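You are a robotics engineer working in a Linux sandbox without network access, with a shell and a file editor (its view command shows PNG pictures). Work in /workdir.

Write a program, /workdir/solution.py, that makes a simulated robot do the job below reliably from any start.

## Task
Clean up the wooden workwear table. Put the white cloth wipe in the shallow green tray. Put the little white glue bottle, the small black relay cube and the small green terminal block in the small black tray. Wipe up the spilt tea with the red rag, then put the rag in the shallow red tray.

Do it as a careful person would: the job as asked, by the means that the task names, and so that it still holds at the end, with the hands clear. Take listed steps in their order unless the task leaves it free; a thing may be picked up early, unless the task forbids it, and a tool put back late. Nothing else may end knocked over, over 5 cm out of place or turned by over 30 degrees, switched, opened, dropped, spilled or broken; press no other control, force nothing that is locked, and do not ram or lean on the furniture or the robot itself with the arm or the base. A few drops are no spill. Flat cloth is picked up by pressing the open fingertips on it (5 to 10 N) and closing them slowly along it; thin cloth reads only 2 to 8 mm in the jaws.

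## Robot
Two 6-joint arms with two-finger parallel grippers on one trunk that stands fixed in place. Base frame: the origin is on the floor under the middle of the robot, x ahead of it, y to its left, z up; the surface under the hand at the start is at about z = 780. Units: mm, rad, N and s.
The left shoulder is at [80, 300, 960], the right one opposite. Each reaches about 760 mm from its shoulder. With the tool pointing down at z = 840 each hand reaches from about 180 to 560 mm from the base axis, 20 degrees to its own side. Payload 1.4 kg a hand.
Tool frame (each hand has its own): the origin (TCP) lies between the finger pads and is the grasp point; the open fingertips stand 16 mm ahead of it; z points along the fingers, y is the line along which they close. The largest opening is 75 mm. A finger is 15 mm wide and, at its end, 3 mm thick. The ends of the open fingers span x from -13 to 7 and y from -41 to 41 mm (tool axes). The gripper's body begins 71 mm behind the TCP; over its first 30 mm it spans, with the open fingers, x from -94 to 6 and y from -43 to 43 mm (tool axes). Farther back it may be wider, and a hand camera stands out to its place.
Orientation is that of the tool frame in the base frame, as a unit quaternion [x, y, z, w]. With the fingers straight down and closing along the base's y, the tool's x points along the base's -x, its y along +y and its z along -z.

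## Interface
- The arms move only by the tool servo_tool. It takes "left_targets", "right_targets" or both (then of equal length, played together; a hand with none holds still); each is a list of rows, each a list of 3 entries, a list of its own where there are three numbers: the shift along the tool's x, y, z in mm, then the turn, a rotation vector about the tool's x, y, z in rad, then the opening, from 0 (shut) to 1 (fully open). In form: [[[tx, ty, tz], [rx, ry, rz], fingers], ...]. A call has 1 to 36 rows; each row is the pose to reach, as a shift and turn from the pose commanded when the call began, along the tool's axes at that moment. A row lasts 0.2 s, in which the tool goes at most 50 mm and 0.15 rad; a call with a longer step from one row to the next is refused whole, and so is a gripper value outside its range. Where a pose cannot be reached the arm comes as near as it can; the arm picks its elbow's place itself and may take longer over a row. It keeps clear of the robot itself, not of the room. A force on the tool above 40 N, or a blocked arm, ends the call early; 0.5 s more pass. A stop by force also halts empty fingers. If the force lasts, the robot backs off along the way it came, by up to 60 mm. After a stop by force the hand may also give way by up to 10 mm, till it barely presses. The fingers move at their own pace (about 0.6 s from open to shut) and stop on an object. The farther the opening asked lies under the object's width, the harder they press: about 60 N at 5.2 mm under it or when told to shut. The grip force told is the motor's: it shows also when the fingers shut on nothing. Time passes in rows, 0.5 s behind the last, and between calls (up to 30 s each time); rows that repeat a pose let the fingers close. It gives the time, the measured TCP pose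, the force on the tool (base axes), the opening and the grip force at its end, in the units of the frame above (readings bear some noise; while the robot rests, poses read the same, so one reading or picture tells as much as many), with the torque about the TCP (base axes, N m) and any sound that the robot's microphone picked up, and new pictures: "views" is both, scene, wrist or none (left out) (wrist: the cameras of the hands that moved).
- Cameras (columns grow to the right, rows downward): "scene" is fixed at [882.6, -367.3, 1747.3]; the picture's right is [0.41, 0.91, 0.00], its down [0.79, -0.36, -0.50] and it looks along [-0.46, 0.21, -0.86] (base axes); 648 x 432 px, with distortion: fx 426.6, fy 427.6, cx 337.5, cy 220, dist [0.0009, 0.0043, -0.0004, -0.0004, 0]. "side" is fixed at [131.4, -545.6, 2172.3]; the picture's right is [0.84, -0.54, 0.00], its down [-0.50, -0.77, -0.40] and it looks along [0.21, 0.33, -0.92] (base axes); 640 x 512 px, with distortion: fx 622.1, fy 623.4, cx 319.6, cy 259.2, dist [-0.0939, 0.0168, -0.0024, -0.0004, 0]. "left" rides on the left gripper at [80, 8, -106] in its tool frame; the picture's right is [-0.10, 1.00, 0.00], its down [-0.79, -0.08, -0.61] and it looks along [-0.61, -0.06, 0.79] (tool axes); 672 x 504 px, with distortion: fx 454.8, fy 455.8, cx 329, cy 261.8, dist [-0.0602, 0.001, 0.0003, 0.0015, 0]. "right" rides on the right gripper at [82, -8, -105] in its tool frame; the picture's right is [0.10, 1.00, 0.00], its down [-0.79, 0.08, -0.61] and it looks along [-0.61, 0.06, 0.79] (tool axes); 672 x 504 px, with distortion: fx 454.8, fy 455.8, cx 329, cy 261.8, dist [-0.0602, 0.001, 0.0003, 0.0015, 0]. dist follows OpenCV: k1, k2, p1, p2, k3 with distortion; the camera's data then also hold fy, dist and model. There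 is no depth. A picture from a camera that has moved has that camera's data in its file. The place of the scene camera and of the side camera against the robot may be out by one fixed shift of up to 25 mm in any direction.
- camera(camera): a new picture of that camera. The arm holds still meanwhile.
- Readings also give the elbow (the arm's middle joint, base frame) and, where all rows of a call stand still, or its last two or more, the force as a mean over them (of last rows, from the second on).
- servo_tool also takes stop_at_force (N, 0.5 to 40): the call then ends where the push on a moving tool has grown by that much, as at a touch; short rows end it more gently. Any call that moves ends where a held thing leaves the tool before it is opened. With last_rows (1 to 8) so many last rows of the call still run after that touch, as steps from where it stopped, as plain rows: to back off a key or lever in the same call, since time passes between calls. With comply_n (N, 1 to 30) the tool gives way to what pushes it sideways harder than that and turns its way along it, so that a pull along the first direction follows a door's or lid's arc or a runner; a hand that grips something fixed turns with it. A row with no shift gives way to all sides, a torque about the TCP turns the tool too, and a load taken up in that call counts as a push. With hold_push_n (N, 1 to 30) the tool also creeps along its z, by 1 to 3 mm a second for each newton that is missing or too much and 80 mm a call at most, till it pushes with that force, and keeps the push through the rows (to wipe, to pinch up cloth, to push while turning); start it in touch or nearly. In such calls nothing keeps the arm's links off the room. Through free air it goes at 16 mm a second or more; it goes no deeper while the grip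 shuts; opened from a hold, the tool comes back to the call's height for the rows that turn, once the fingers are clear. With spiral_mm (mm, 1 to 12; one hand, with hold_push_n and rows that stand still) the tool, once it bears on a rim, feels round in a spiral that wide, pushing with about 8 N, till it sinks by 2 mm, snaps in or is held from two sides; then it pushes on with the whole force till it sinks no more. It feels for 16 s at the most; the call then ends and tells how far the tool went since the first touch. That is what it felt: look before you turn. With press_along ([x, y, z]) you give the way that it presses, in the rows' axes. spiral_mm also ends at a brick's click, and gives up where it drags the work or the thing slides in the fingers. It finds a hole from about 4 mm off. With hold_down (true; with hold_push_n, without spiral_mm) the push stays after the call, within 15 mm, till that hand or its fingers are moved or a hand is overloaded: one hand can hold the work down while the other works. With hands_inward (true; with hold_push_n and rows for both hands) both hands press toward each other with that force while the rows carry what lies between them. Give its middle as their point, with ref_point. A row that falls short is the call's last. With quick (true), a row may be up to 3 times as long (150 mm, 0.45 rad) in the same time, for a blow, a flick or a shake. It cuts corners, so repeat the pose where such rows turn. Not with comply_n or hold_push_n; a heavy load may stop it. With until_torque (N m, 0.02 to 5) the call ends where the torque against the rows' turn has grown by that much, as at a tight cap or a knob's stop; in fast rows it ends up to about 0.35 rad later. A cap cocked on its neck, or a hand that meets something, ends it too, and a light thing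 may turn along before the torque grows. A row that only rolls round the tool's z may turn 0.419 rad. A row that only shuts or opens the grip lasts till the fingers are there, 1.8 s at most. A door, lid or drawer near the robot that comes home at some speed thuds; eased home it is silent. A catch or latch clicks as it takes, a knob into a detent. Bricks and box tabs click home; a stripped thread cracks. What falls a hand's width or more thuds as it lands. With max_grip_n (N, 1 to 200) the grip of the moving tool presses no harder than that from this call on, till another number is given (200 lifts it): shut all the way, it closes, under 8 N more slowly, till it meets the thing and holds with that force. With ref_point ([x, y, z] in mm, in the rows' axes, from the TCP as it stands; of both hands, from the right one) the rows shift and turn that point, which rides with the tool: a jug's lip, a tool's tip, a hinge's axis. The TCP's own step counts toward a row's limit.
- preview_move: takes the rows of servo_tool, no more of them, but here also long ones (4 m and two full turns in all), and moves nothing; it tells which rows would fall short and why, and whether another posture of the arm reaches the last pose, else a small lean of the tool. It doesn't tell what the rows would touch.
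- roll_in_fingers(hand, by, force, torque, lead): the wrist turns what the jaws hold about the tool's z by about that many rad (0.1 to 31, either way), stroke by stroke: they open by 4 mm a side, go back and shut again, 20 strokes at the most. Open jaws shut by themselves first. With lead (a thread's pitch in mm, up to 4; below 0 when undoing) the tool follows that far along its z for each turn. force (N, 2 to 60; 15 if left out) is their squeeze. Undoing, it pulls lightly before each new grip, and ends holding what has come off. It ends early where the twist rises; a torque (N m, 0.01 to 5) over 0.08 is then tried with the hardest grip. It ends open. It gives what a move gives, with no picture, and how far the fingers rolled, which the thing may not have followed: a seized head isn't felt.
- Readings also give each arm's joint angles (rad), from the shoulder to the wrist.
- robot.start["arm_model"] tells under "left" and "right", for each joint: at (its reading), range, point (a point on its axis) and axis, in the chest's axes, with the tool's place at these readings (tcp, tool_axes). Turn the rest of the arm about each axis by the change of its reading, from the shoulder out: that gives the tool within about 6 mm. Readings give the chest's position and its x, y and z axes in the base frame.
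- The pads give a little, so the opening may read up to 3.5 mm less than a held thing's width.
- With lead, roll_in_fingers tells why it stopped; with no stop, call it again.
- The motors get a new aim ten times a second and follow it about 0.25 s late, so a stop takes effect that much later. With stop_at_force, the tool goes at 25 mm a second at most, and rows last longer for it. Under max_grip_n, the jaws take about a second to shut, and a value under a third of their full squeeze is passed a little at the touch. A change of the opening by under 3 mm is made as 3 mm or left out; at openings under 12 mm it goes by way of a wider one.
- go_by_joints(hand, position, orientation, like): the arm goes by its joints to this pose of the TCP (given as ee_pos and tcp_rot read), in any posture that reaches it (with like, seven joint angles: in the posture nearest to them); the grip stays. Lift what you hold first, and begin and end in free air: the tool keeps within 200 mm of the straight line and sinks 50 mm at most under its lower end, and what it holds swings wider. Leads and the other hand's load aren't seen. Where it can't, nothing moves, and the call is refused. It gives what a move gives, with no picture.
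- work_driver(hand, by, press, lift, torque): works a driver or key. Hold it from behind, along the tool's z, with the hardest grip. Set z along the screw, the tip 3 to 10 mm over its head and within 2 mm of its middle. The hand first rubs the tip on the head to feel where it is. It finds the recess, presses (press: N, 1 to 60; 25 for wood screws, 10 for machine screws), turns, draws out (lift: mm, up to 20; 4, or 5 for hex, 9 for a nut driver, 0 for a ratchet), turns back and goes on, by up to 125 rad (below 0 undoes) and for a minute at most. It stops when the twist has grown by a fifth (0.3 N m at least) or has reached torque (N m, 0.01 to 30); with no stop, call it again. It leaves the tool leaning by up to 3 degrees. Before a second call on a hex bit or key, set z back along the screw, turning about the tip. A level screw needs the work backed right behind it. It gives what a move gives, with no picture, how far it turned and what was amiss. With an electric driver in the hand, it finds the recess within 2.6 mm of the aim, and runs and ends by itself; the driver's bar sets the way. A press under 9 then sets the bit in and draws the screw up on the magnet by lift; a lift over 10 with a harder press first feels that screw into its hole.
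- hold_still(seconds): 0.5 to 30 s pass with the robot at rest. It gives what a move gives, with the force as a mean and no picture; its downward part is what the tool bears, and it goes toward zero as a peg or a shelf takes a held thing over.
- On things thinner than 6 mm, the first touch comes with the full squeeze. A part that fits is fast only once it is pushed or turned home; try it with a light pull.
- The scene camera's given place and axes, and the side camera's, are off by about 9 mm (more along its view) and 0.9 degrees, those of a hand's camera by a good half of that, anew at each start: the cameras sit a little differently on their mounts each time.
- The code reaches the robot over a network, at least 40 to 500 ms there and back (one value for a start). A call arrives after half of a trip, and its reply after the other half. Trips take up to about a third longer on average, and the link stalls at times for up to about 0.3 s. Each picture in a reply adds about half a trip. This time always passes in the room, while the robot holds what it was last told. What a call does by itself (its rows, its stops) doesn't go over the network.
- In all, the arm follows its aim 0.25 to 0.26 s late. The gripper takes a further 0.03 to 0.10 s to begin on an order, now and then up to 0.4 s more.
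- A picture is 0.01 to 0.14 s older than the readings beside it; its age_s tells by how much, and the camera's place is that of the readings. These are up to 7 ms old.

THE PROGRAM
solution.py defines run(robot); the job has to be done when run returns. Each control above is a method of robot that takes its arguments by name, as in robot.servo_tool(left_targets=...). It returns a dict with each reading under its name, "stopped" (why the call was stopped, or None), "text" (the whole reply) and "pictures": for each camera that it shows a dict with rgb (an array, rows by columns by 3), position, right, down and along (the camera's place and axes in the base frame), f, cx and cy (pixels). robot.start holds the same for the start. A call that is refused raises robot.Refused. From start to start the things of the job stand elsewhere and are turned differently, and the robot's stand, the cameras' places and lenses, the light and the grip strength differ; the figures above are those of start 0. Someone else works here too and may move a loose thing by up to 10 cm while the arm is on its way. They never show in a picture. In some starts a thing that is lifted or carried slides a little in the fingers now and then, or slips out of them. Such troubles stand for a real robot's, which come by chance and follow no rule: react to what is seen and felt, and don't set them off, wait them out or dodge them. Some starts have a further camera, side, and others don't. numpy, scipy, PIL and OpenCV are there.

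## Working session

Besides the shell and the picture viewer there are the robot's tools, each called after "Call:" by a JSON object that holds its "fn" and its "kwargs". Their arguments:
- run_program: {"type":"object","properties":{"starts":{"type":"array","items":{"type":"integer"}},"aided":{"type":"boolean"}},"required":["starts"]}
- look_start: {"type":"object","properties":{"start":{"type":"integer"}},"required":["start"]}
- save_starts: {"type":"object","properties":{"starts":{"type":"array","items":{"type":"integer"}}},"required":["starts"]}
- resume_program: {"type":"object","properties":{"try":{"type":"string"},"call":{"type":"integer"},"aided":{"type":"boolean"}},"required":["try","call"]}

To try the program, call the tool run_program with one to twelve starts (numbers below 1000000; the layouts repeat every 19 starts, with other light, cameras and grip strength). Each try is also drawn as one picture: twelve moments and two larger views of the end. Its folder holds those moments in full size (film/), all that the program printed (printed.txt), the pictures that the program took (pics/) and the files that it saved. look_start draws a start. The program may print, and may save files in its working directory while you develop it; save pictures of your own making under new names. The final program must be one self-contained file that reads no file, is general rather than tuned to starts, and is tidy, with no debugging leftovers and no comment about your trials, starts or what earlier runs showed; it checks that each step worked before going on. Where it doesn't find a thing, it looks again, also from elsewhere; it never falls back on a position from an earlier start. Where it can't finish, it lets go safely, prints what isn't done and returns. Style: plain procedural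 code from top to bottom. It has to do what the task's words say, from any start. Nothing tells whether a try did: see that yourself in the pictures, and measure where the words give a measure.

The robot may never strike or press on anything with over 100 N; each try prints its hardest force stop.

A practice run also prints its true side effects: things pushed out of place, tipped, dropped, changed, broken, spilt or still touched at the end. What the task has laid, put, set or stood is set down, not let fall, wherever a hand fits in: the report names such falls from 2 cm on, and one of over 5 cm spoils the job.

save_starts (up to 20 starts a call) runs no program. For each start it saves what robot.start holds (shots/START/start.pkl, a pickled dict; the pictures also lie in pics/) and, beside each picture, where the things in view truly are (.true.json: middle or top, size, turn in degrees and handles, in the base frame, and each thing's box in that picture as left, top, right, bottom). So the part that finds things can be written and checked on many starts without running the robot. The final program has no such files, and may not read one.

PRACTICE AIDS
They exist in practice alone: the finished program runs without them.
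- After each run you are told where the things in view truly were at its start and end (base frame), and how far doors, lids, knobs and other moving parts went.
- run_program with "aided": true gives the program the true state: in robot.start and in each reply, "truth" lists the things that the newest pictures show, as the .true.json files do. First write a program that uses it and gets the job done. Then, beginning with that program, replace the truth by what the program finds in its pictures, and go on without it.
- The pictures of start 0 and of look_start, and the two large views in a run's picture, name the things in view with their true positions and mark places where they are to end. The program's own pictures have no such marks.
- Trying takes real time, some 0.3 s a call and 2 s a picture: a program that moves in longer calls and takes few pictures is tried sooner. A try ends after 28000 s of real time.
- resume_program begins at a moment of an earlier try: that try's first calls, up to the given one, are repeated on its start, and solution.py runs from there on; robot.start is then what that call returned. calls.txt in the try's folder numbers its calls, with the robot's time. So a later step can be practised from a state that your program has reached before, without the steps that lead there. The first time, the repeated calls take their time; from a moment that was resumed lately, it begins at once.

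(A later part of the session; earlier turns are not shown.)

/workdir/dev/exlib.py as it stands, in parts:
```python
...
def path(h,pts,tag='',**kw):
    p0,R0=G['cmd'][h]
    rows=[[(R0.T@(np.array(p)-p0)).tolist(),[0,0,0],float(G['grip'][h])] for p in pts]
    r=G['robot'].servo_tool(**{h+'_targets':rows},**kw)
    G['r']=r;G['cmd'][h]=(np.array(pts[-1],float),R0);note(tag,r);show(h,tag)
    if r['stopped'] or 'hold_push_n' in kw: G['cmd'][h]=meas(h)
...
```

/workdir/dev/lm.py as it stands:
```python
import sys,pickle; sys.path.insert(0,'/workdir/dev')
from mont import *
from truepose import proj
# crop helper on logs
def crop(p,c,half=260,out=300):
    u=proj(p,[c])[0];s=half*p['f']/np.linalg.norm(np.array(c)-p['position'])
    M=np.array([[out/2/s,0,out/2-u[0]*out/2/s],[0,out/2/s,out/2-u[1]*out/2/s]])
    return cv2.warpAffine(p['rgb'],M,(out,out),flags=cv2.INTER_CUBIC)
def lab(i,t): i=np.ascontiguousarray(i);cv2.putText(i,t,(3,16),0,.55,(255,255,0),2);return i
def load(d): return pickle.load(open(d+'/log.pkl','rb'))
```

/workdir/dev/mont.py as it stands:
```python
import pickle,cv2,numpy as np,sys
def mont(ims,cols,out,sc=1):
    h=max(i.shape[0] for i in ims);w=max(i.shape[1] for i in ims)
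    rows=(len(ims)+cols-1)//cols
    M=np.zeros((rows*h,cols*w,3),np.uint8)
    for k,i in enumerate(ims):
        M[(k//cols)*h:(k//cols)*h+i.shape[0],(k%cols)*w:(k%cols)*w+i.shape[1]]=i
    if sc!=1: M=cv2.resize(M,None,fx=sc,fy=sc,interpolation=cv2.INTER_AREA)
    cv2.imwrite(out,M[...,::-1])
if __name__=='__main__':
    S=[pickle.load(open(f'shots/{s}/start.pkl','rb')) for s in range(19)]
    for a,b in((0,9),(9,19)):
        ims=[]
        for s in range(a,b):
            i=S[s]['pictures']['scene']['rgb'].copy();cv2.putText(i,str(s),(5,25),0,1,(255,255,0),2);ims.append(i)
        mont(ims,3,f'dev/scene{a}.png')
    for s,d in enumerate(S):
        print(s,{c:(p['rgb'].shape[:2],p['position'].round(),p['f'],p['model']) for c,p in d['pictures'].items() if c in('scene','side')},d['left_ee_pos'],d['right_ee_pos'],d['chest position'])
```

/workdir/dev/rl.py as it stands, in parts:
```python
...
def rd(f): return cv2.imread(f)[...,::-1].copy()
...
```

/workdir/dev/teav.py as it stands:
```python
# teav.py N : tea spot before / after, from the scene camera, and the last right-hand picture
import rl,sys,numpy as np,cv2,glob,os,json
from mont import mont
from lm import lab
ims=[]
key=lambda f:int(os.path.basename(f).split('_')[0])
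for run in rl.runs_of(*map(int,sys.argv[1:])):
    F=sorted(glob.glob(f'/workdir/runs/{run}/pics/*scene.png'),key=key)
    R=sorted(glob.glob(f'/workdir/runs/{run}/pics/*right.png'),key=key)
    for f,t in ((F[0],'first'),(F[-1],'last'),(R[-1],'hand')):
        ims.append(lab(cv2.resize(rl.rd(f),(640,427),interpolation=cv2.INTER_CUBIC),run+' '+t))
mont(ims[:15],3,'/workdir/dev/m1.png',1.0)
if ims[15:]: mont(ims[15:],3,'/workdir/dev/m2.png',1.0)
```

Call:
{"fn": "run_program", "kwargs": {"starts": [210,211,212,213,214,215,216,217,218]}}

```text
start 210: the program ran to its end; ended at 326 s after 171 calls; force stops 0; side effects: none; picture: runs/015_start210/film.png
truly, at the start (base frame, mm): white wipe middle [400.0, -282.0, 781.0], its own corners [[501.0, -331.0, 781.0], [499.0, -331.0, 783.0], [301.0, -326.0, 782.0], [301.0, -329.0, 781.0]], 52% lying open; green pass tray top [396.0, -126.0, 783.0], turned 8.0 degrees; glue bottle middle [303.0, -464.0, 827.0], turned -2.0 degrees; black parts tray middle [627.0, -90.0, 800.0], turned 83.0 degrees; relay middle [491.0, -386.0, 793.0], turned -17.0 degrees; four-way terminal block middle [635.0, -344.0, 789.0], turned -68.0 degrees; shop rag middle [448.0, 291.0, 781.0], its own corners [[587.0, 184.0, 782.0], [558.0, 421.0, 784.0], [318.0, 395.0, 782.0], [346.0, 157.0, 781.0]], 100% lying open; red reject tray middle [390.0, 50.0, 791.0], turned -180.0 degrees; green pass tray middle [396.0, -126.0, 791.0], turned 8.0 degrees
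truly, at the end (base frame, mm): white wipe middle [397.0, -125.0, 792.0], its own corners [[355.0, -127.0, 785.0], [350.0, -149.0, 785.0], [351.0, -125.0, 785.0], [353.0, -135.0, 786.0]], 24% lying open; green pass tray top [396.0, -126.0, 783.0], turned 8.0 degrees; glue bottle middle [656.0, -54.0, 831.0], turned 82.0 degrees; black parts tray middle [628.0, -89.0, 800.0], turned 84.0 degrees; relay middle [624.0, -65.0, 797.0], turned -2.0 degrees; four-way terminal block middle [633.0, -106.0, 793.0], turned -17.0 degrees; shop rag middle [391.0, 56.0, 803.0], its own corners [[403.0, 23.0, 785.0], [464.0, 111.0, 787.0], [389.0, 64.0, 785.0], [345.0, 28.0, 785.0]], 22% lying open; red reject tray middle [390.0, 50.0, 791.0], turned -180.0 degrees; green pass tray middle [396.0, -126.0, 791.0], turned 8.0 degrees
All done.

start 211: the program ran to its end; ended at 278 s after 169 calls; force stops 0; side effects: none; picture: runs/015_start211/film.png
truly, at the start (base frame, mm): white wipe middle [400.0, -282.0, 781.0], its own corners [[501.0, -331.0, 781.0], [499.0, -331.0, 783.0], [301.0, -326.0, 782.0], [301.0, -329.0, 781.0]], 52% lying open; green pass tray top [346.0, -128.0, 783.0], turned -5.0 degrees; glue bottle middle [400.0, -442.0, 827.0], turned 134.0 degrees; black parts tray middle [714.0, -211.0, 800.0], turned -55.0 degrees; relay middle [564.0, -473.0, 793.0], turned -85.0 degrees; four-way terminal block middle [621.0, -336.0, 789.0], turned 22.0 degrees; shop rag middle [448.0, 291.0, 781.0], its own corners [[587.0, 184.0, 782.0], [558.0, 421.0, 784.0], [318.0, 395.0, 782.0], [346.0, 157.0, 781.0]], 100% lying open; red reject tray middle [390.0, 50.0, 791.0], turned -180.0 degrees; green pass tray middle [346.0, -128.0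, 791.0], turned -5.0 degrees
truly, at the end (base frame, mm): white wipe middle [348.0, -131.0, 791.0], its own corners [[296.0, -139.0, 785.0], [295.0, -149.0, 785.0], [306.0, -110.0, 785.0], [305.0, -117.0, 785.0]], 19% lying open; green pass tray top [346.0, -128.0, 783.0], turned -5.0 degrees; glue bottle middle [745.0, -231.0, 831.0], turned 166.0 degrees; black parts tray middle [713.0, -213.0, 800.0], turned -55.0 degrees; relay middle [725.0, -172.0, 797.0], turned 35.0 degrees; four-way terminal block middle [699.0, -196.0, 793.0], turned -28.0 degrees; shop rag middle [380.0, 46.0, 804.0], its own corners [[420.0, 57.0, 785.0], [381.0, 111.0, 785.0], [340.0, 38.0, 785.0], [330.0, 70.0, 787.0]], 20% lying open; red reject tray middle [390.0, 50.0, 791.0], turned 180.0 degrees; green pass tray middle [346.0, -128.0, 791.0], turned -5.0 degrees
All done.

start 212: the program ran to its end; ended at 310 s after 165 calls; force stops 0; side effects: none; picture: runs/015_start212/film.png
truly, at the start (base frame, mm): white wipe middle [400.0, -282.0, 781.0], its own corners [[501.0, -331.0, 781.0], [499.0, -331.0, 783.0], [301.0, -326.0, 782.0], [301.0, -329.0, 781.0]], 52% lying open; green pass tray top [399.0, -113.0, 783.0], turned 1.0 degrees; glue bottle middle [386.0, -363.0, 827.0], turned -112.0 degrees; black parts tray middle [611.0, -179.0, 800.0], turned 33.0 degrees; relay middle [323.0, -394.0, 793.0], turned 84.0 degrees; four-way terminal block middle [598.0, -384.0, 789.0], turned 15.0 degrees; shop rag middle [448.0, 292.0, 781.0], its own corners [[587.0, 185.0, 782.0], [557.0, 422.0, 784.0], [318.0, 395.0, 782.0], [346.0, 158.0, 781.0]], 100% lying open; red reject tray middle [390.0, 50.0, 791.0], turned -180.0 degrees; green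 pass tray middle [399.0, -113.0, 791.0], turned 1.0 degrees
truly, at the end (base frame, mm): white wipe middle [413.0, -105.0, 792.0], its own corners [[354.0, -85.0, 785.0], [353.0, -88.0, 786.0], [386.0, -101.0, 785.0], [387.0, -108.0, 786.0]], 22% lying open; green pass tray top [399.0, -113.0, 783.0], turned 1.0 degrees; glue bottle middle [659.0, -164.0, 831.0], turned -75.0 degrees; black parts tray middle [612.0, -178.0, 800.0], turned 33.0 degrees; relay middle [622.0, -158.0, 797.0], turned 153.0 degrees; four-way terminal block middle [601.0, -195.0, 793.0], turned -3.0 degrees; shop rag middle [400.0, 63.0, 801.0], its own corners [[408.0, 35.0, 785.0], [455.0, 111.0, 785.0], [400.0, 92.0, 785.0], [361.0, 43.0, 793.0]], 24% lying open; red reject tray middle [390.0, 50.0, 791.0], turned -180.0 degrees; green pass tray middle [399.0, -113.0, 791.0], turned 1.0 degrees
All done.

start 213: the program ran to its end; ended at 354 s after 166 calls; force stops 0; side effects: none; picture: runs/015_start213/film.png
truly, at the start (base frame, mm): white wipe middle [450.0, -282.0, 781.0], its own corners [[551.0, -331.0, 781.0], [549.0, -331.0, 783.0], [351.0, -326.0, 782.0], [351.0, -329.0, 781.0]], 52% lying open; green pass tray top [440.0, -120.0, 783.0], turned 180.0 degrees; glue bottle middle [437.0, -510.0, 827.0], turned -66.0 degrees; black parts tray middle [666.0, -231.0, 800.0], turned -25.0 degrees; relay middle [540.0, -425.0, 793.0], turned -105.0 degrees; four-way terminal block middle [606.0, -427.0, 789.0], turned -46.0 degrees; shop rag middle [498.0, 291.0, 781.0], its own corners [[637.0, 184.0, 782.0], [608.0, 421.0, 784.0], [368.0, 395.0, 782.0], [396.0, 157.0, 781.0]], 100% lying open; red reject tray middle [410.0, 37.0, 791.0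], turned -171.0 degrees; green pass tray middle [440.0, -120.0, 791.0], turned 180.0 degrees
truly, at the end (base frame, mm): white wipe middle [446.0, -119.0, 789.0], its own corners [[396.0, -115.0, 785.0], [395.0, -131.0, 785.0], [407.0, -63.0, 787.0], [406.0, -62.0, 785.0]], 26% lying open; green pass tray top [440.0, -120.0, 783.0], turned -180.0 degrees; glue bottle middle [719.0, -232.0, 831.0], turned -43.0 degrees; black parts tray middle [670.0, -233.0, 800.0], turned -24.0 degrees; relay middle [684.0, -244.0, 797.0], turned -150.0 degrees; four-way terminal block middle [662.0, -209.0, 793.0], turned -13.0 degrees; shop rag middle [408.0, 27.0, 800.0], its own corners [[382.0, 36.0, 785.0], [467.0, 93.0, 785.0], [425.0, 15.0, 785.0], [380.0, 16.0, 785.0]], 19% lying open; red reject tray middle [410.0, 37.0, 791.0], turned -171.0 degrees; green pass tray middle [440.0, -120.0, 791.0], turned -180.0 degrees
All done.

start 214: the program ran to its end; ended at 290 s after 165 calls; force stops 0; side effects: none; picture: runs/015_start214/film.png
truly, at the start (base frame, mm): white wipe middle [400.0, -282.0, 781.0], its own corners [[501.0, -331.0, 781.0], [499.0, -331.0, 783.0], [301.0, -326.0, 782.0], [301.0, -329.0, 781.0]], 52% lying open; green pass tray top [390.0, -120.0, 783.0], turned 180.0 degrees; glue bottle middle [503.0, -452.0, 827.0], turned -6.0 degrees; black parts tray middle [617.0, -215.0, 800.0], turned -22.0 degrees; relay middle [331.0, -349.0, 793.0], turned 167.0 degrees; four-way terminal block middle [628.0, -374.0, 789.0], turned -116.0 degrees; shop rag middle [448.0, 291.0, 781.0], its own corners [[587.0, 184.0, 782.0], [558.0, 421.0, 784.0], [318.0, 395.0, 782.0], [346.0, 157.0, 781.0]], 100% lying open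; red reject tray middle [374.0, 51.0, 791.0], turned 18.0 degrees; green pass tray middle [390.0, -120.0, 791.0], turned 180.0 degrees
truly, at the end (base frame, mm): white wipe middle [397.0, -124.0, 791.0], its own corners [[347.0, -136.0, 785.0], [345.0, -147.0, 785.0], [357.0, -118.0, 785.0], [360.0, -131.0, 785.0]], 26% lying open; green pass tray top [390.0, -120.0, 783.0], turned 180.0 degrees; glue bottle middle [669.0, -215.0, 831.0], turned 2.0 degrees; black parts tray middle [623.0, -214.0, 800.0], turned -23.0 degrees; relay middle [631.0, -229.0, 797.0], turned -97.0 degrees; four-way terminal block middle [610.0, -193.0, 793.0], turned 178.0 degrees; shop rag middle [379.0, 44.0, 801.0], its own corners [[416.0, 23.0, 787.0], [360.0, 91.0, 787.0], [333.0, 11.0, 785.0], [339.0, 27.0, 786.0]], 24% lying open; red reject tray middle [374.0, 51.0, 791.0], turned 18.0 degrees; green pass tray middle [390.0, -120.0, 791.0], turned 180.0 degrees
All done.

start 215: the program ran to its end; ended at 316 s after 176 calls; force stops 0; side effects: none; picture: runs/015_start215/film.png
truly, at the start (base frame, mm): white wipe middle [400.0, -232.0, 781.0], its own corners [[501.0, -281.0, 781.0], [499.0, -281.0, 783.0], [301.0, -276.0, 782.0], [301.0, -279.0, 781.0]], 52% lying open; green pass tray top [366.0, -61.0, 783.0], turned 173.0 degrees; glue bottle middle [305.0, -416.0, 827.0], turned 111.0 degrees; black parts tray middle [708.0, -152.0, 800.0], turned -79.0 degrees; relay middle [462.0, -387.0, 793.0], turned -117.0 degrees; four-way terminal block middle [531.0, -328.0, 789.0], turned 81.0 degrees; shop rag middle [448.0, 341.0, 781.0], its own corners [[587.0, 234.0, 782.0], [558.0, 471.0, 784.0], [318.0, 445.0, 782.0], [346.0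, 207.0, 781.0]], 100% lying open; red reject tray middle [392.0, 126.0, 791.0], turned -174.0 degrees; green pass tray middle [366.0, -61.0, 791.0], turned 173.0 degrees
truly, at the end (base frame, mm): white wipe middle [375.0, -65.0, 792.0], its own corners [[332.0, -52.0, 785.0], [320.0, -74.0, 785.0], [335.0, -40.0, 785.0], [334.0, -51.0, 785.0]], 24% lying open; green pass tray top [366.0, -61.0, 783.0], turned 173.0 degrees; glue bottle middle [731.0, -114.0, 831.0], turned -149.0 degrees; black parts tray middle [709.0, -152.0, 800.0], turned -79.0 degrees; relay middle [701.0, -129.0, 797.0], turned -169.0 degrees; four-way terminal block middle [711.0, -170.0, 793.0], turned 12.0 degrees; shop rag middle [393.0, 137.0, 799.0], its own corners [[424.0, 94.0, 785.0], [448.0, 164.0, 785.0], [371.0, 129.0, 786.0], [338.0, 114.0, 792.0]], 22% lying open; red reject tray middle [392.0, 126.0, 791.0], turned -174.0 degrees; green pass tray middle [366.0, -61.0, 791.0], turned 173.0 degrees
terminal block: the black tray is not where it was seen
All done.

start 216: the program ran to its end; ended at 399 s after 207 calls; force stops 0; side effects: none; picture: runs/015_start216/film.png
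truly, at the start (base frame, mm): white wipe middle [350.0, -282.0, 781.0], its own corners [[451.0, -331.0, 781.0], [449.0, -331.0, 783.0], [251.0, -326.0, 782.0], [251.0, -329.0, 781.0]], 52% lying open; green pass tray top [340.0, -120.0, 783.0], turned -180.0 degrees; glue bottle middle [257.0, -352.0, 827.0], turned -123.0 degrees; black parts tray middle [588.0, -80.0, 800.0], turned -129.0 degrees; relay middle [382.0, -445.0, 793.0], turned -38.0 degrees; four-way terminal block middle [484.0, -500.0, 789.0], turned -128.0 degrees; shop rag middle [398.0, 292.0, 781.0], its own corners [[537.0, 185.0, 782.0], [507.0, 422.0, 784.0], [268.0, 395.0, 782.0], [296.0, 158.0, 781.0]], 100% lying open; red reject tray middle [328.0, 43.0, 791.0], turned 6.0 degrees; green pass tray middle [340.0, -120.0, 791.0], turned -180.0 degrees
truly, at the end (base frame, mm): white wipe middle [339.0, -121.0, 799.0], its own corners [[302.0, -121.0, 785.0], [290.0, -122.0, 785.0], [307.0, -65.0, 789.0], [306.0, -96.0, 785.0]], 23% lying open; green pass tray top [340.0, -120.0, 783.0], turned -180.0 degrees; glue bottle middle [575.0, -112.0, 831.0], turned -53.0 degrees; black parts tray middle [588.0, -78.0, 800.0], turned -129.0 degrees; relay middle [638.0, -58.0, 797.0], turned 45.0 degrees; four-way terminal block middle [596.0, -53.0, 793.0], turned -104.0 degrees; shop rag middle [324.0, 34.0, 800.0], its own corners [[406.0, 3.0, 786.0], [349.0, 50.0, 786.0], [300.0, 68.0, 786.0], [293.0, 24.0, 785.0]], 20% lying open; red reject tray middle [328.0, 43.0, 791.0], turned 6.0 degrees; green pass tray middle [340.0, -120.0, 791.0], turned -180.0 degrees
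terminal block: the terminal block is not where it was seen
All done.

start 217: the program ran to its end; ended at 323 s after 171 calls; force stops 0; side effects: none; picture: runs/015_start217/film.png
truly, at the start (base frame, mm): white wipe middle [400.0, -282.0, 781.0], its own corners [[501.0, -331.0, 781.0], [499.0, -331.0, 783.0], [301.0, -326.0, 782.0], [301.0, -329.0, 781.0]], 52% lying open; green pass tray top [390.0, -120.0, 783.0], turned -180.0 degrees; glue bottle middle [321.0, -456.0, 827.0], turned 145.0 degrees; black parts tray middle [616.0, -317.0, 800.0], turned 139.0 degrees; relay middle [465.0, -550.0, 793.0], turned -61.0 degrees; four-way terminal block middle [596.0, -483.0, 789.0], turned -107.0 degrees; shop rag middle [448.0, 292.0, 781.0], its own corners [[587.0, 185.0, 782.0], [557.0, 422.0, 784.0], [318.0, 395.0, 782.0], [346.0, 158.0, 781.0]], 100% lying open; red reject tray middle [358.0, 37.0, 791.0], turned -175.0 degrees; green pass tray middle [390.0, -120.0, 791.0], turned -180.0 degrees
truly, at the end (base frame, mm): white wipe middle [390.0, -108.0, 799.0], its own corners [[342.0, -131.0, 786.0], [339.0, -134.0, 796.0], [351.0, -104.0, 785.0], [352.0, -116.0, 785.0]], 20% lying open; green pass tray top [390.0, -120.0, 783.0], turned -180.0 degrees; glue bottle middle [658.0, -331.0, 831.0], turned 172.0 degrees; black parts tray middle [616.0, -317.0, 800.0], turned 139.0 degrees; relay middle [623.0, -333.0, 797.0], turned 24.0 degrees; four-way terminal block middle [595.0, -301.0, 793.0], turned -166.0 degrees; shop rag middle [353.0, 55.0, 802.0], its own corners [[350.0, 8.0, 792.0], [422.0, 76.0, 785.0], [333.0, 73.0, 787.0], [326.0, 13.0, 785.0]], 19% lying open; red reject tray middle [358.0,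 37.0, 791.0], turned -175.0 degrees; green pass tray middle [390.0, -120.0, 791.0], turned -180.0 degrees
All done.

start 218: the program ran to its end; ended at 284 s after 161 calls; force stops 0; side effects: none; picture: runs/015_start218/film.png
truly, at the start (base frame, mm): white wipe middle [400.0, -282.0, 781.0], its own corners [[501.0, -331.0, 781.0], [499.0, -331.0, 783.0], [301.0, -326.0, 782.0], [301.0, -329.0, 781.0]], 52% lying open; green pass tray top [434.0, -131.0, 783.0], turned -20.0 degrees; glue bottle middle [363.0, -492.0, 827.0], turned 47.0 degrees; black parts tray middle [647.0, -187.0, 800.0], turned -65.0 degrees; relay middle [315.0, -392.0, 793.0], turned -161.0 degrees; four-way terminal block middle [557.0, -478.0, 789.0], turned -66.0 degrees; shop rag middle [448.0, 291.0, 781.0], its own corners [[587.0, 184.0, 782.0], [558.0, 421.0, 784.0], [318.0, 395.0, 782.0], [346.0, 157.0, 781.0]], 100% lying open; red reject tray middle [390.0, 50.0, 791.0], turned -180.0 degrees; green pass tray middle [434.0, -131.0, 791.0], turned -20.0 degrees
truly, at the end (base frame, mm): white wipe middle [436.0, -141.0, 792.0], its own corners [[398.0, -120.0, 785.0], [383.0, -136.0, 785.0], [396.0, -112.0, 785.0], [393.0, -118.0, 787.0]], 23% lying open; green pass tray top [434.0, -131.0, 783.0], turned -20.0 degrees; glue bottle middle [699.0, -202.0, 831.0], turned 108.0 degrees; black parts tray middle [653.0, -181.0, 800.0], turned -66.0 degrees; relay middle [673.0, -216.0, 797.0], turned -167.0 degrees; four-way terminal block middle [652.0, -171.0, 793.0], turned 34.0 degrees; shop rag middle [383.0, 45.0, 802.0], its own corners [[376.0, 42.0, 785.0], [453.0, 90.0, 787.0], [322.0, 69.0, 789.0], [353.0, 52.0, 791.0]], 22%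 lying open; red reject tray middle [390.0, 50.0, 791.0], turned -180.0 degrees; green pass tray middle [434.0, -131.0, 791.0], turned -20.0 degrees
All done.
```

```bash
cd /workdir/dev; cat > chk.py <<'E'
import numpy as np
D={210:((628,-89,84),(656,-54),(624,-65),(633,-106)),
211:((713,-213,-55),(745,-231),(725,-172),(699,-196)),
212:((612,-178,33),(659,-164),(622,-158),(601,-195)),
213:((670,-233,-24),(719,-232),(684,-244),(662,-209)),
214:((623,-214,-23),(669,-215),(631,-229),(610,-193)),
215:((709,-152,-79),(731,-114),(701,-129),(711,-170)),
216:((588,-78,-129),(575,-112),(638,-58),(596,-53)),
217:((616,-317,139),(658,-331),(623,-333),(595,-301)),
218:((653,-181,-66),(699,-202),(673,-216),(652,-171))}
for s,(t,*ps) in D.items():
    a=np.radians(t[2]);R=np.array([[np.cos(a),-np.sin(a)],[np.sin(a),np.cos(a)]])
    print(s,[((np.array(p)-t[:2])@R).round().tolist() for p in ps])
E
python3 chk.py; python3 teav.py 15
```

```text
210 [[38.0, -24.0], [23.0, 6.0], [-16.0, -7.0]]
211 [[33.0, 16.0], [-27.0, 33.0], [-22.0, -2.0]]
212 [[47.0, -14.0], [19.0, 11.0], [-18.0, -8.0]]
213 [[44.0, 21.0], [17.0, -4.0], [-17.0, 19.0]]
214 [[43.0, 17.0], [13.0, -11.0], [-20.0, 14.0]]
215 [[-33.0, 29.0], [-24.0, -3.0], [18.0, -1.0]]
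216 [[35.0, 11.0], [-47.0, 26.0], [-24.0, -10.0]]
217 [[-41.0, -17.0], [-16.0, 7.0], [26.0, 2.0]]
218 [[38.0, 33.0], [40.0, 4.0], [-10.0, 3.0]]
```

View /workdir/dev/m1.png

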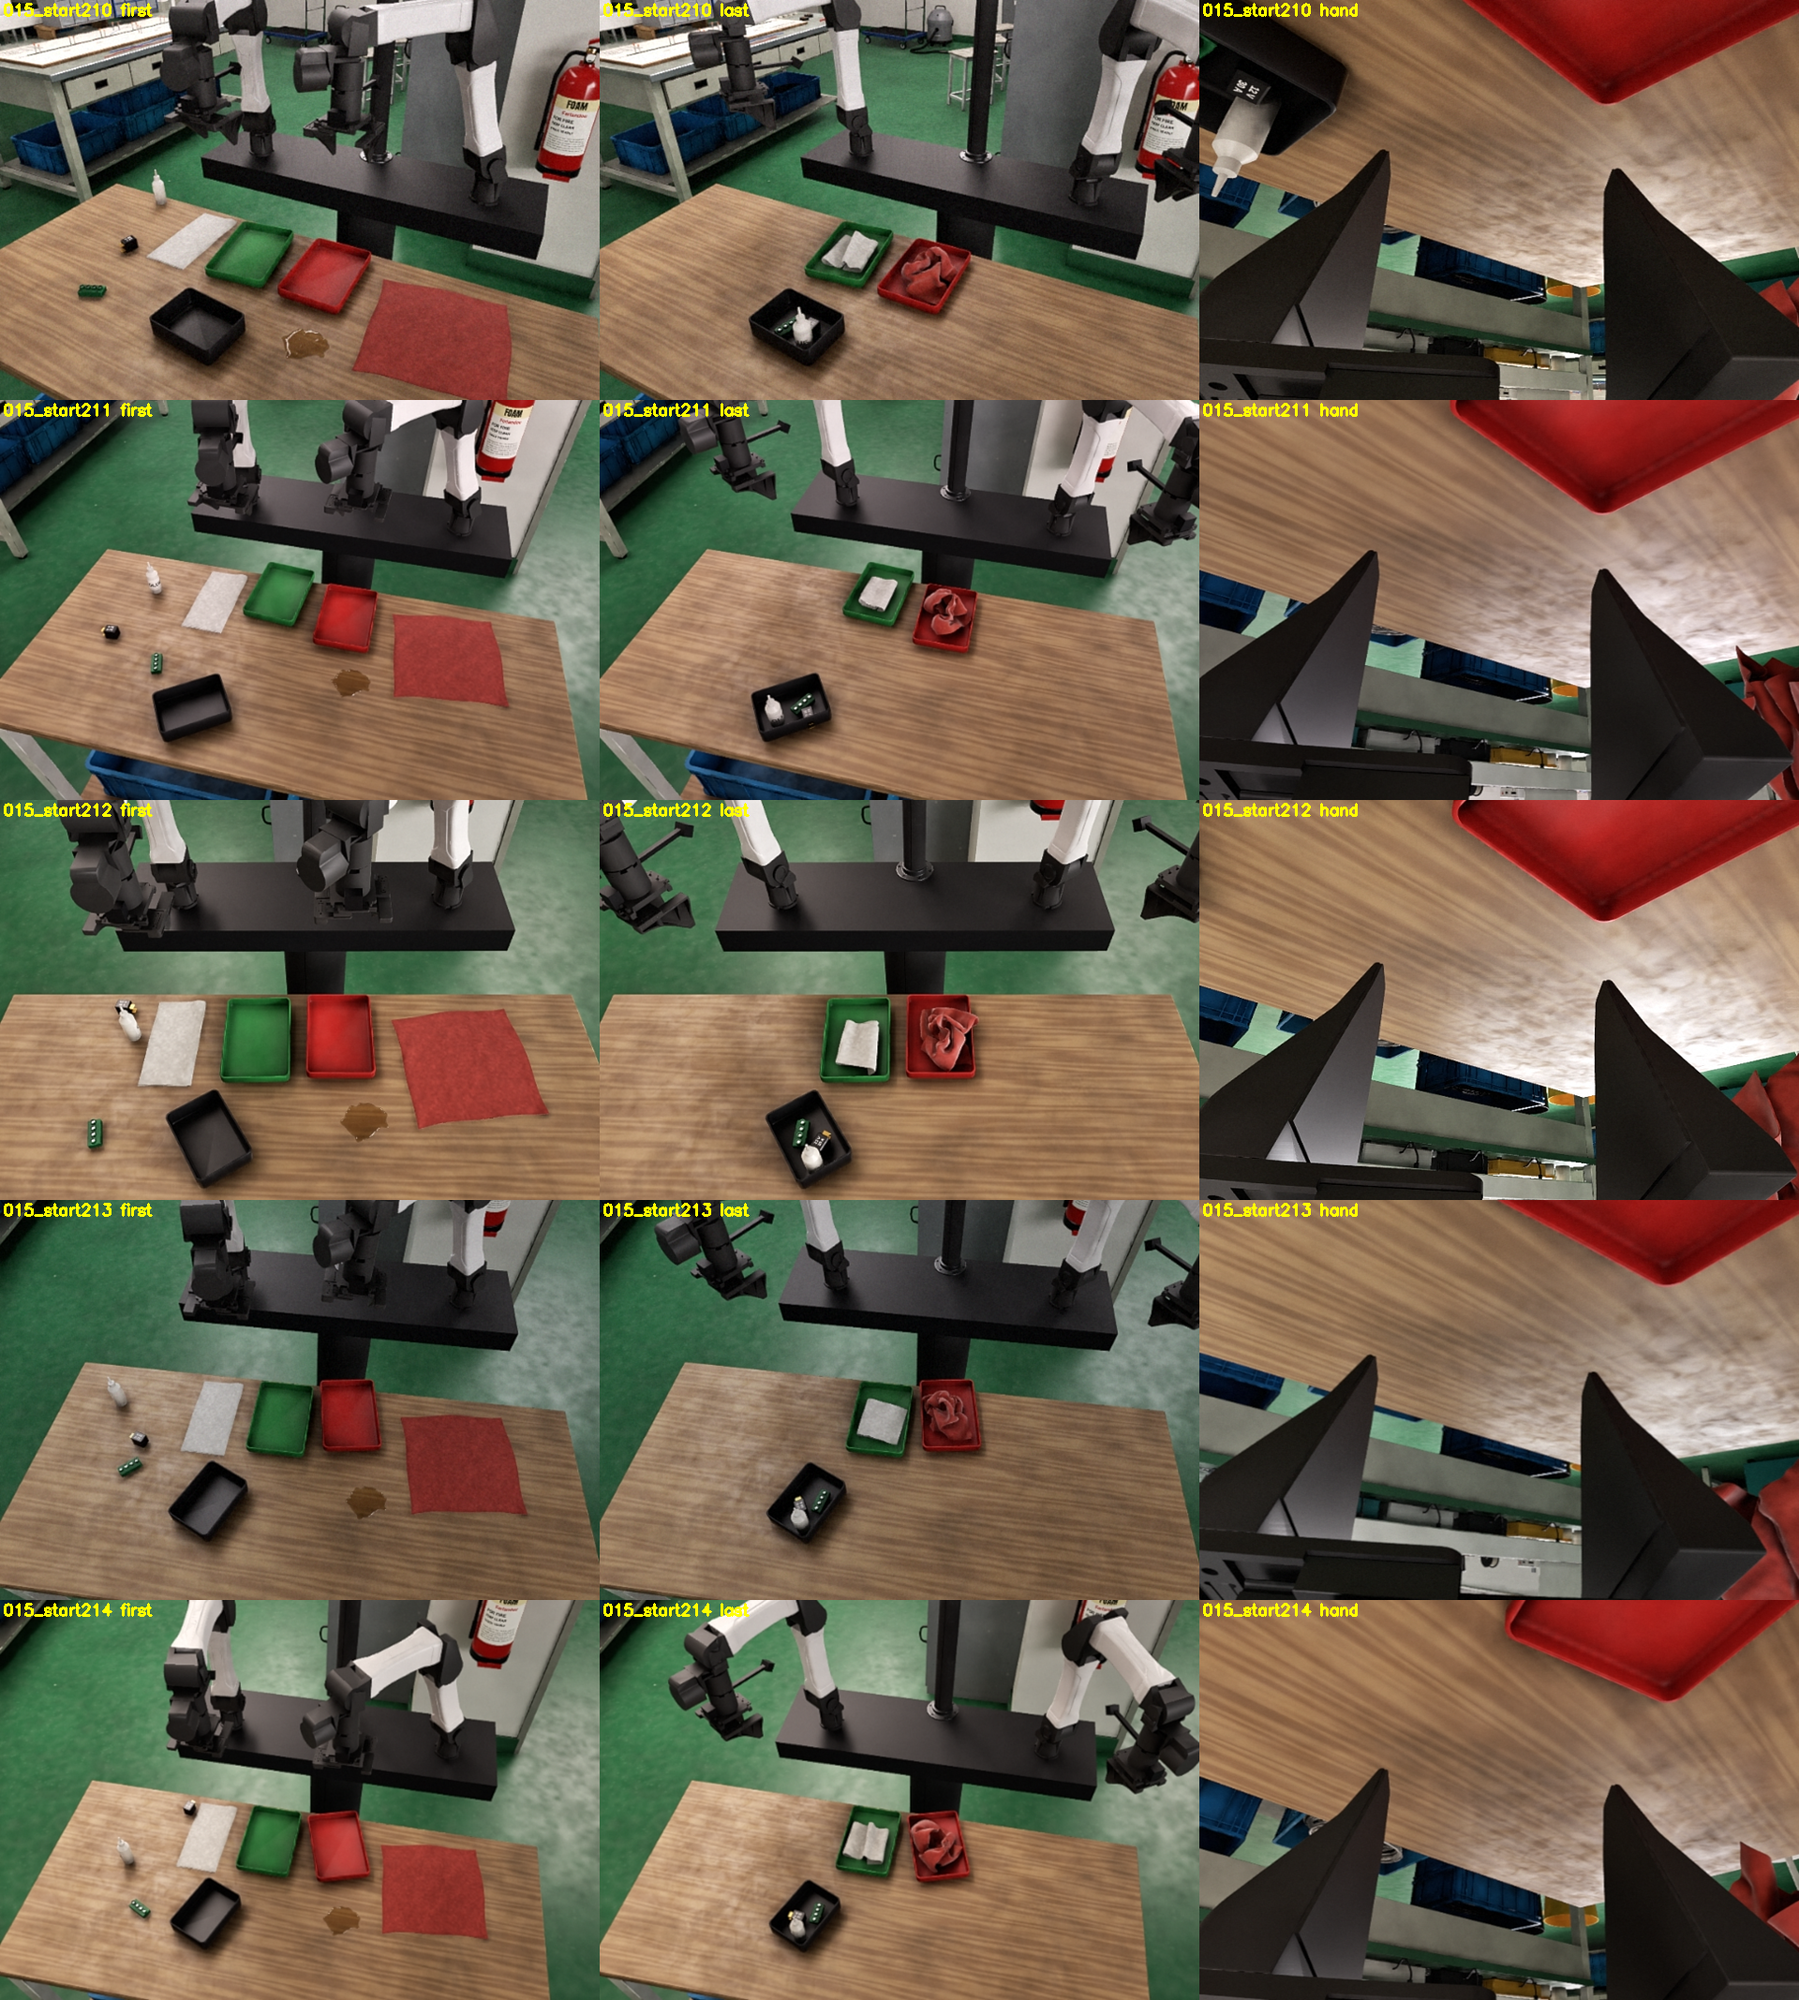

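View /workdir/dev/m2.png

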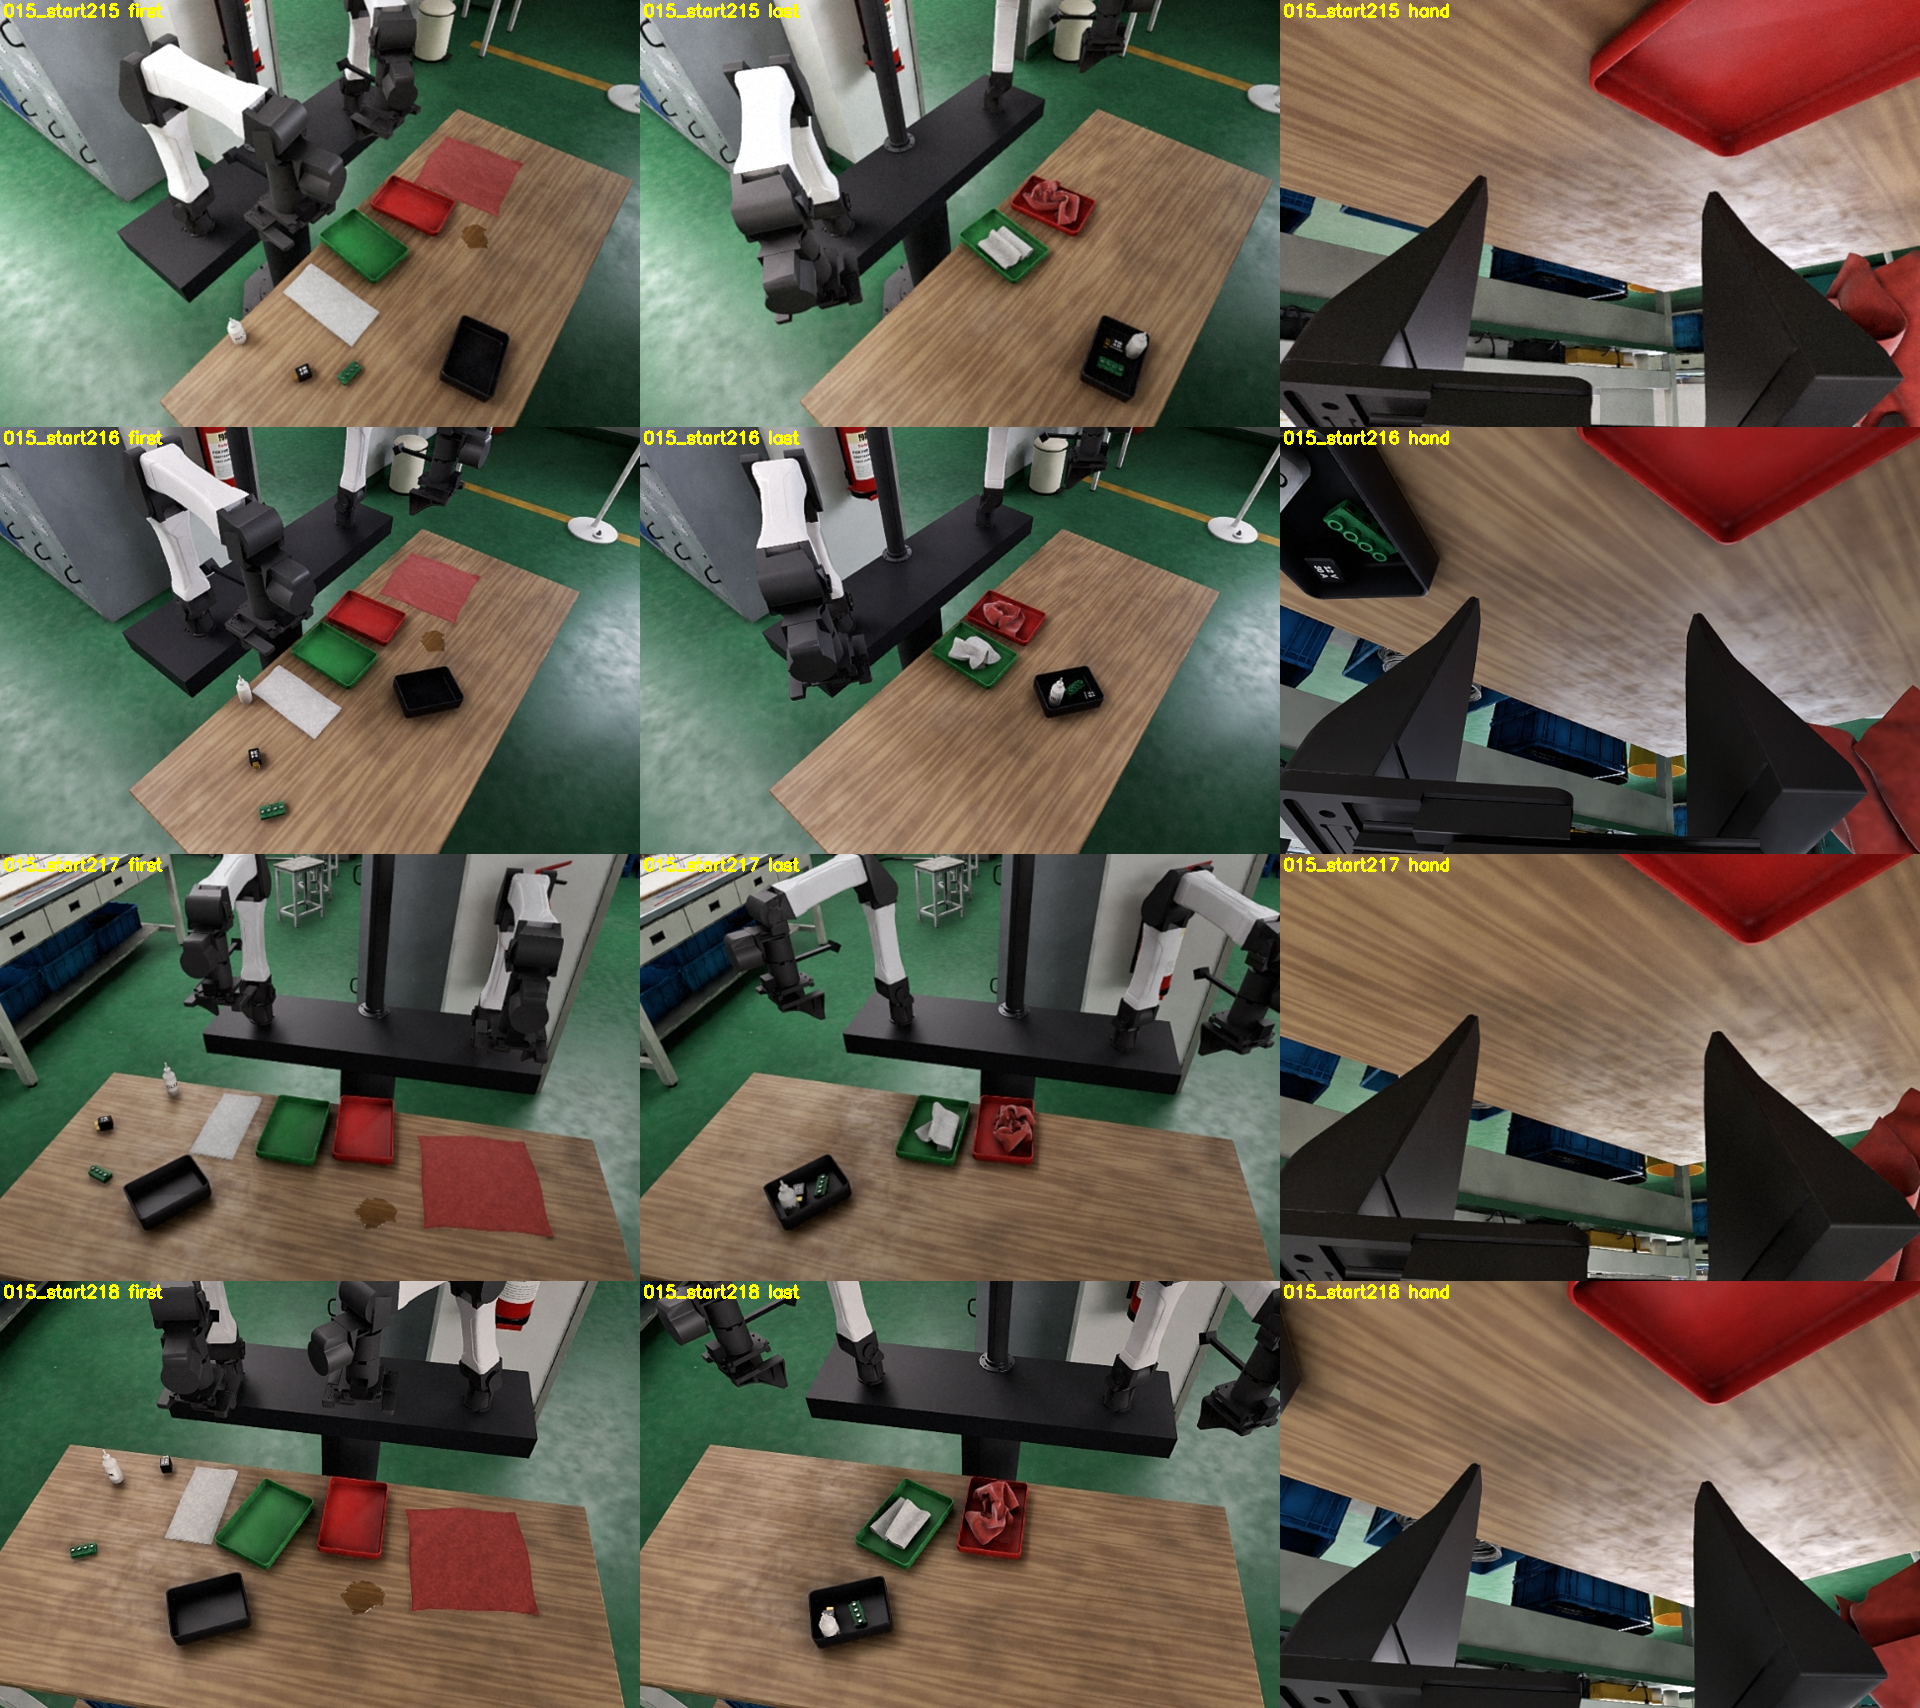

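```bash
cd /workdir/dev; cat > retry.py <<'E'
import rl,sys,numpy as np,cv2,glob,os
from mont import mont
from lm import lab
key=lambda f:int(os.path.basename(f).split('_')[0])
for run in ('014_start201','014_start204','014_start206','014_start207','014_start208','015_start215','015_start216'):
    print(run,' '.join(os.path.basename(f)[:-4].replace('_right','r').replace('_scene','S').replace('_side','D').replace('_left','l') for f in sorted(glob.glob(f'/workdir/runs/{run}/pics/*.png'),key=key)))
E
python3 retry.py; cmp ../solution.py ../runs/015_start218/solution.py && cmp ../solution.py ../runs/014_start200/solution.py && echo same
```

```text
014_start201 000S 000l 000r 000D 004S 006r 009r 011S 016r 029S 031S 040S 041D 042S 044r 047r 049r 055S 060S 061r 078r 079S 080D 082r 085r 087r 094S 098S 099r 115r 116S 117D 119r 122r 124r 126S 127D 129r 132S 133D 135r 137r 140r 142r 147S 150S 151r 164r 166S 167S 170l 196S 198r 200S 202S 208S 209D
014_start204 000S 000l 000r 000D 004S 005D 007r 010r 012S 017r 030S 033S 041S 042D 043S 045r 048r 051r 058S 062S 063r 075r 076S 077D 079r 082r 084r 090S 094S 095r 106r 107S 109r 112r 114S 116r 119r 121r 131S 134S 135r 149r 151S 152S 155l 182S 184r 186S 188S 194S 195D
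014_start206 000S 000l 000r 000D 004S 006r 009r 011S 016r 029S 031S 040S 041D 042S 044r 047r 049r 055S 059S 060r 078r 079S 081r 084r 086r 093S 096S 097r 114r 116S 117S 119r 122r 124r 130S 132r 135r 137r 147S 150S 151r 166r 168S 169S 172l 198S 200r 202S 204S 210S 211D
014_start207 000S 000l 000r 000D 004S 006r 009S 011r 012D 015r 017r 020r 022r 025r 027r 030r 032r 035r 037r 040r 042S 047r 060S 062S 070S 071D 072S 074r 077r 079r 085S 090S 091r 106r 107S 108D 110r 113r 116r 122S 126S 127r 142r 143S 145r 147r 149r 152S 154r 156r 158r 164S 167S 168r 181r 183S 184S 187l 214S 216r 218S 220S 226S 227D
014_start208 000S 000l 000r 000D 004S 006r 009r 011S 015r 028S 030S 039S 040D 041S 043r 046r 048r 054S 058S 059r 074r 075S 077r 080r 082r 089S 092S 093r 108r 109S 111r 114r 117r 119S 121r 124r 126r 133S 136S 137r 149r 151S 152S 155l 183S 185r 187S 189S 195S 196D
015_start215 000S 000l 000r 000D 004S 006r 009r 011S 016r 029S 031S 039S 040D 041S 043r 046r 048r 054S 058S 059r 072r 073S 074D 076r 079r 082r 088S 091S 092r 110r 112S 113S 115r 118r 120r 127S 130S 131r 135S 136S 139S 140r 153r 155S 156S 159l 185S 187r 189S 191S 197S 198D
015_start216 000S 000l 000r 000D 004l 005S 006D 007l 010S 011D 014r 016S 018r 019D 022r 025r 027r 030r 032r 035r 037r 040r 042r 045r 047S 052r 065S 067S 075S 076D 077S 078D 080r 084r 086r 092S 096S 097r 109r 110S 111D 113r 116r 118r 124S 127S 128r 144r 146S 147D 149r 152r 155r 157S 158D 160r 163r 165r 175S 178S 179r 193r 195S 196S 199l 225S 227r 229S 231S 237S 238D
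same
```

```bash
cd /workdir/dev; cat > retry2.py <<'E'
import rl,sys,numpy as np,cv2,glob,os
from mont import mont
from lm import lab
L=[('014_start201',['119_right','124_right','116_scene','126_scene']),
('014_start204',['109_right','112_right','107_scene','114_scene']),
('014_start206',['122_right','124_right','117_scene','130_scene']),
('014_start207',['145_right','149_right','143_scene','152_scene']),
('014_start208',['111_right','117_right','109_scene','119_scene']),
('015_start216',['149_right','155_right','146_scene','157_scene']),
('015_start215',['131_right','140_right','130_scene','135_scene'])]
ims=[lab(cv2.resize(rl.rd(f'/workdir/runs/{r}/pics/{n}.png'),(450,300),interpolation=cv2.INTER_AREA),r[-3:]+' '+n) for r,ns in L for n in ns]
mont(ims,4,'/workdir/dev/m1.png',1.0)
L=[('014_start207',['000_right','006_right','011_right','015_right','017_right','047_right']),('015_start216',['000_right','014_right','018_right','022_right','025_right','052_right'])]
ims=[lab(cv2.resize(rl.rd(f'/workdir/runs/{r}/pics/{n}.png'),(560,420),interpolation=cv2.INTER_AREA),r[-3:]+' '+n) for r,ns in L for n in ns]
mont(ims,3,'/workdir/dev/m2.png',1.0)
E
python3 retry2.py
```

```text
(no output)
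```

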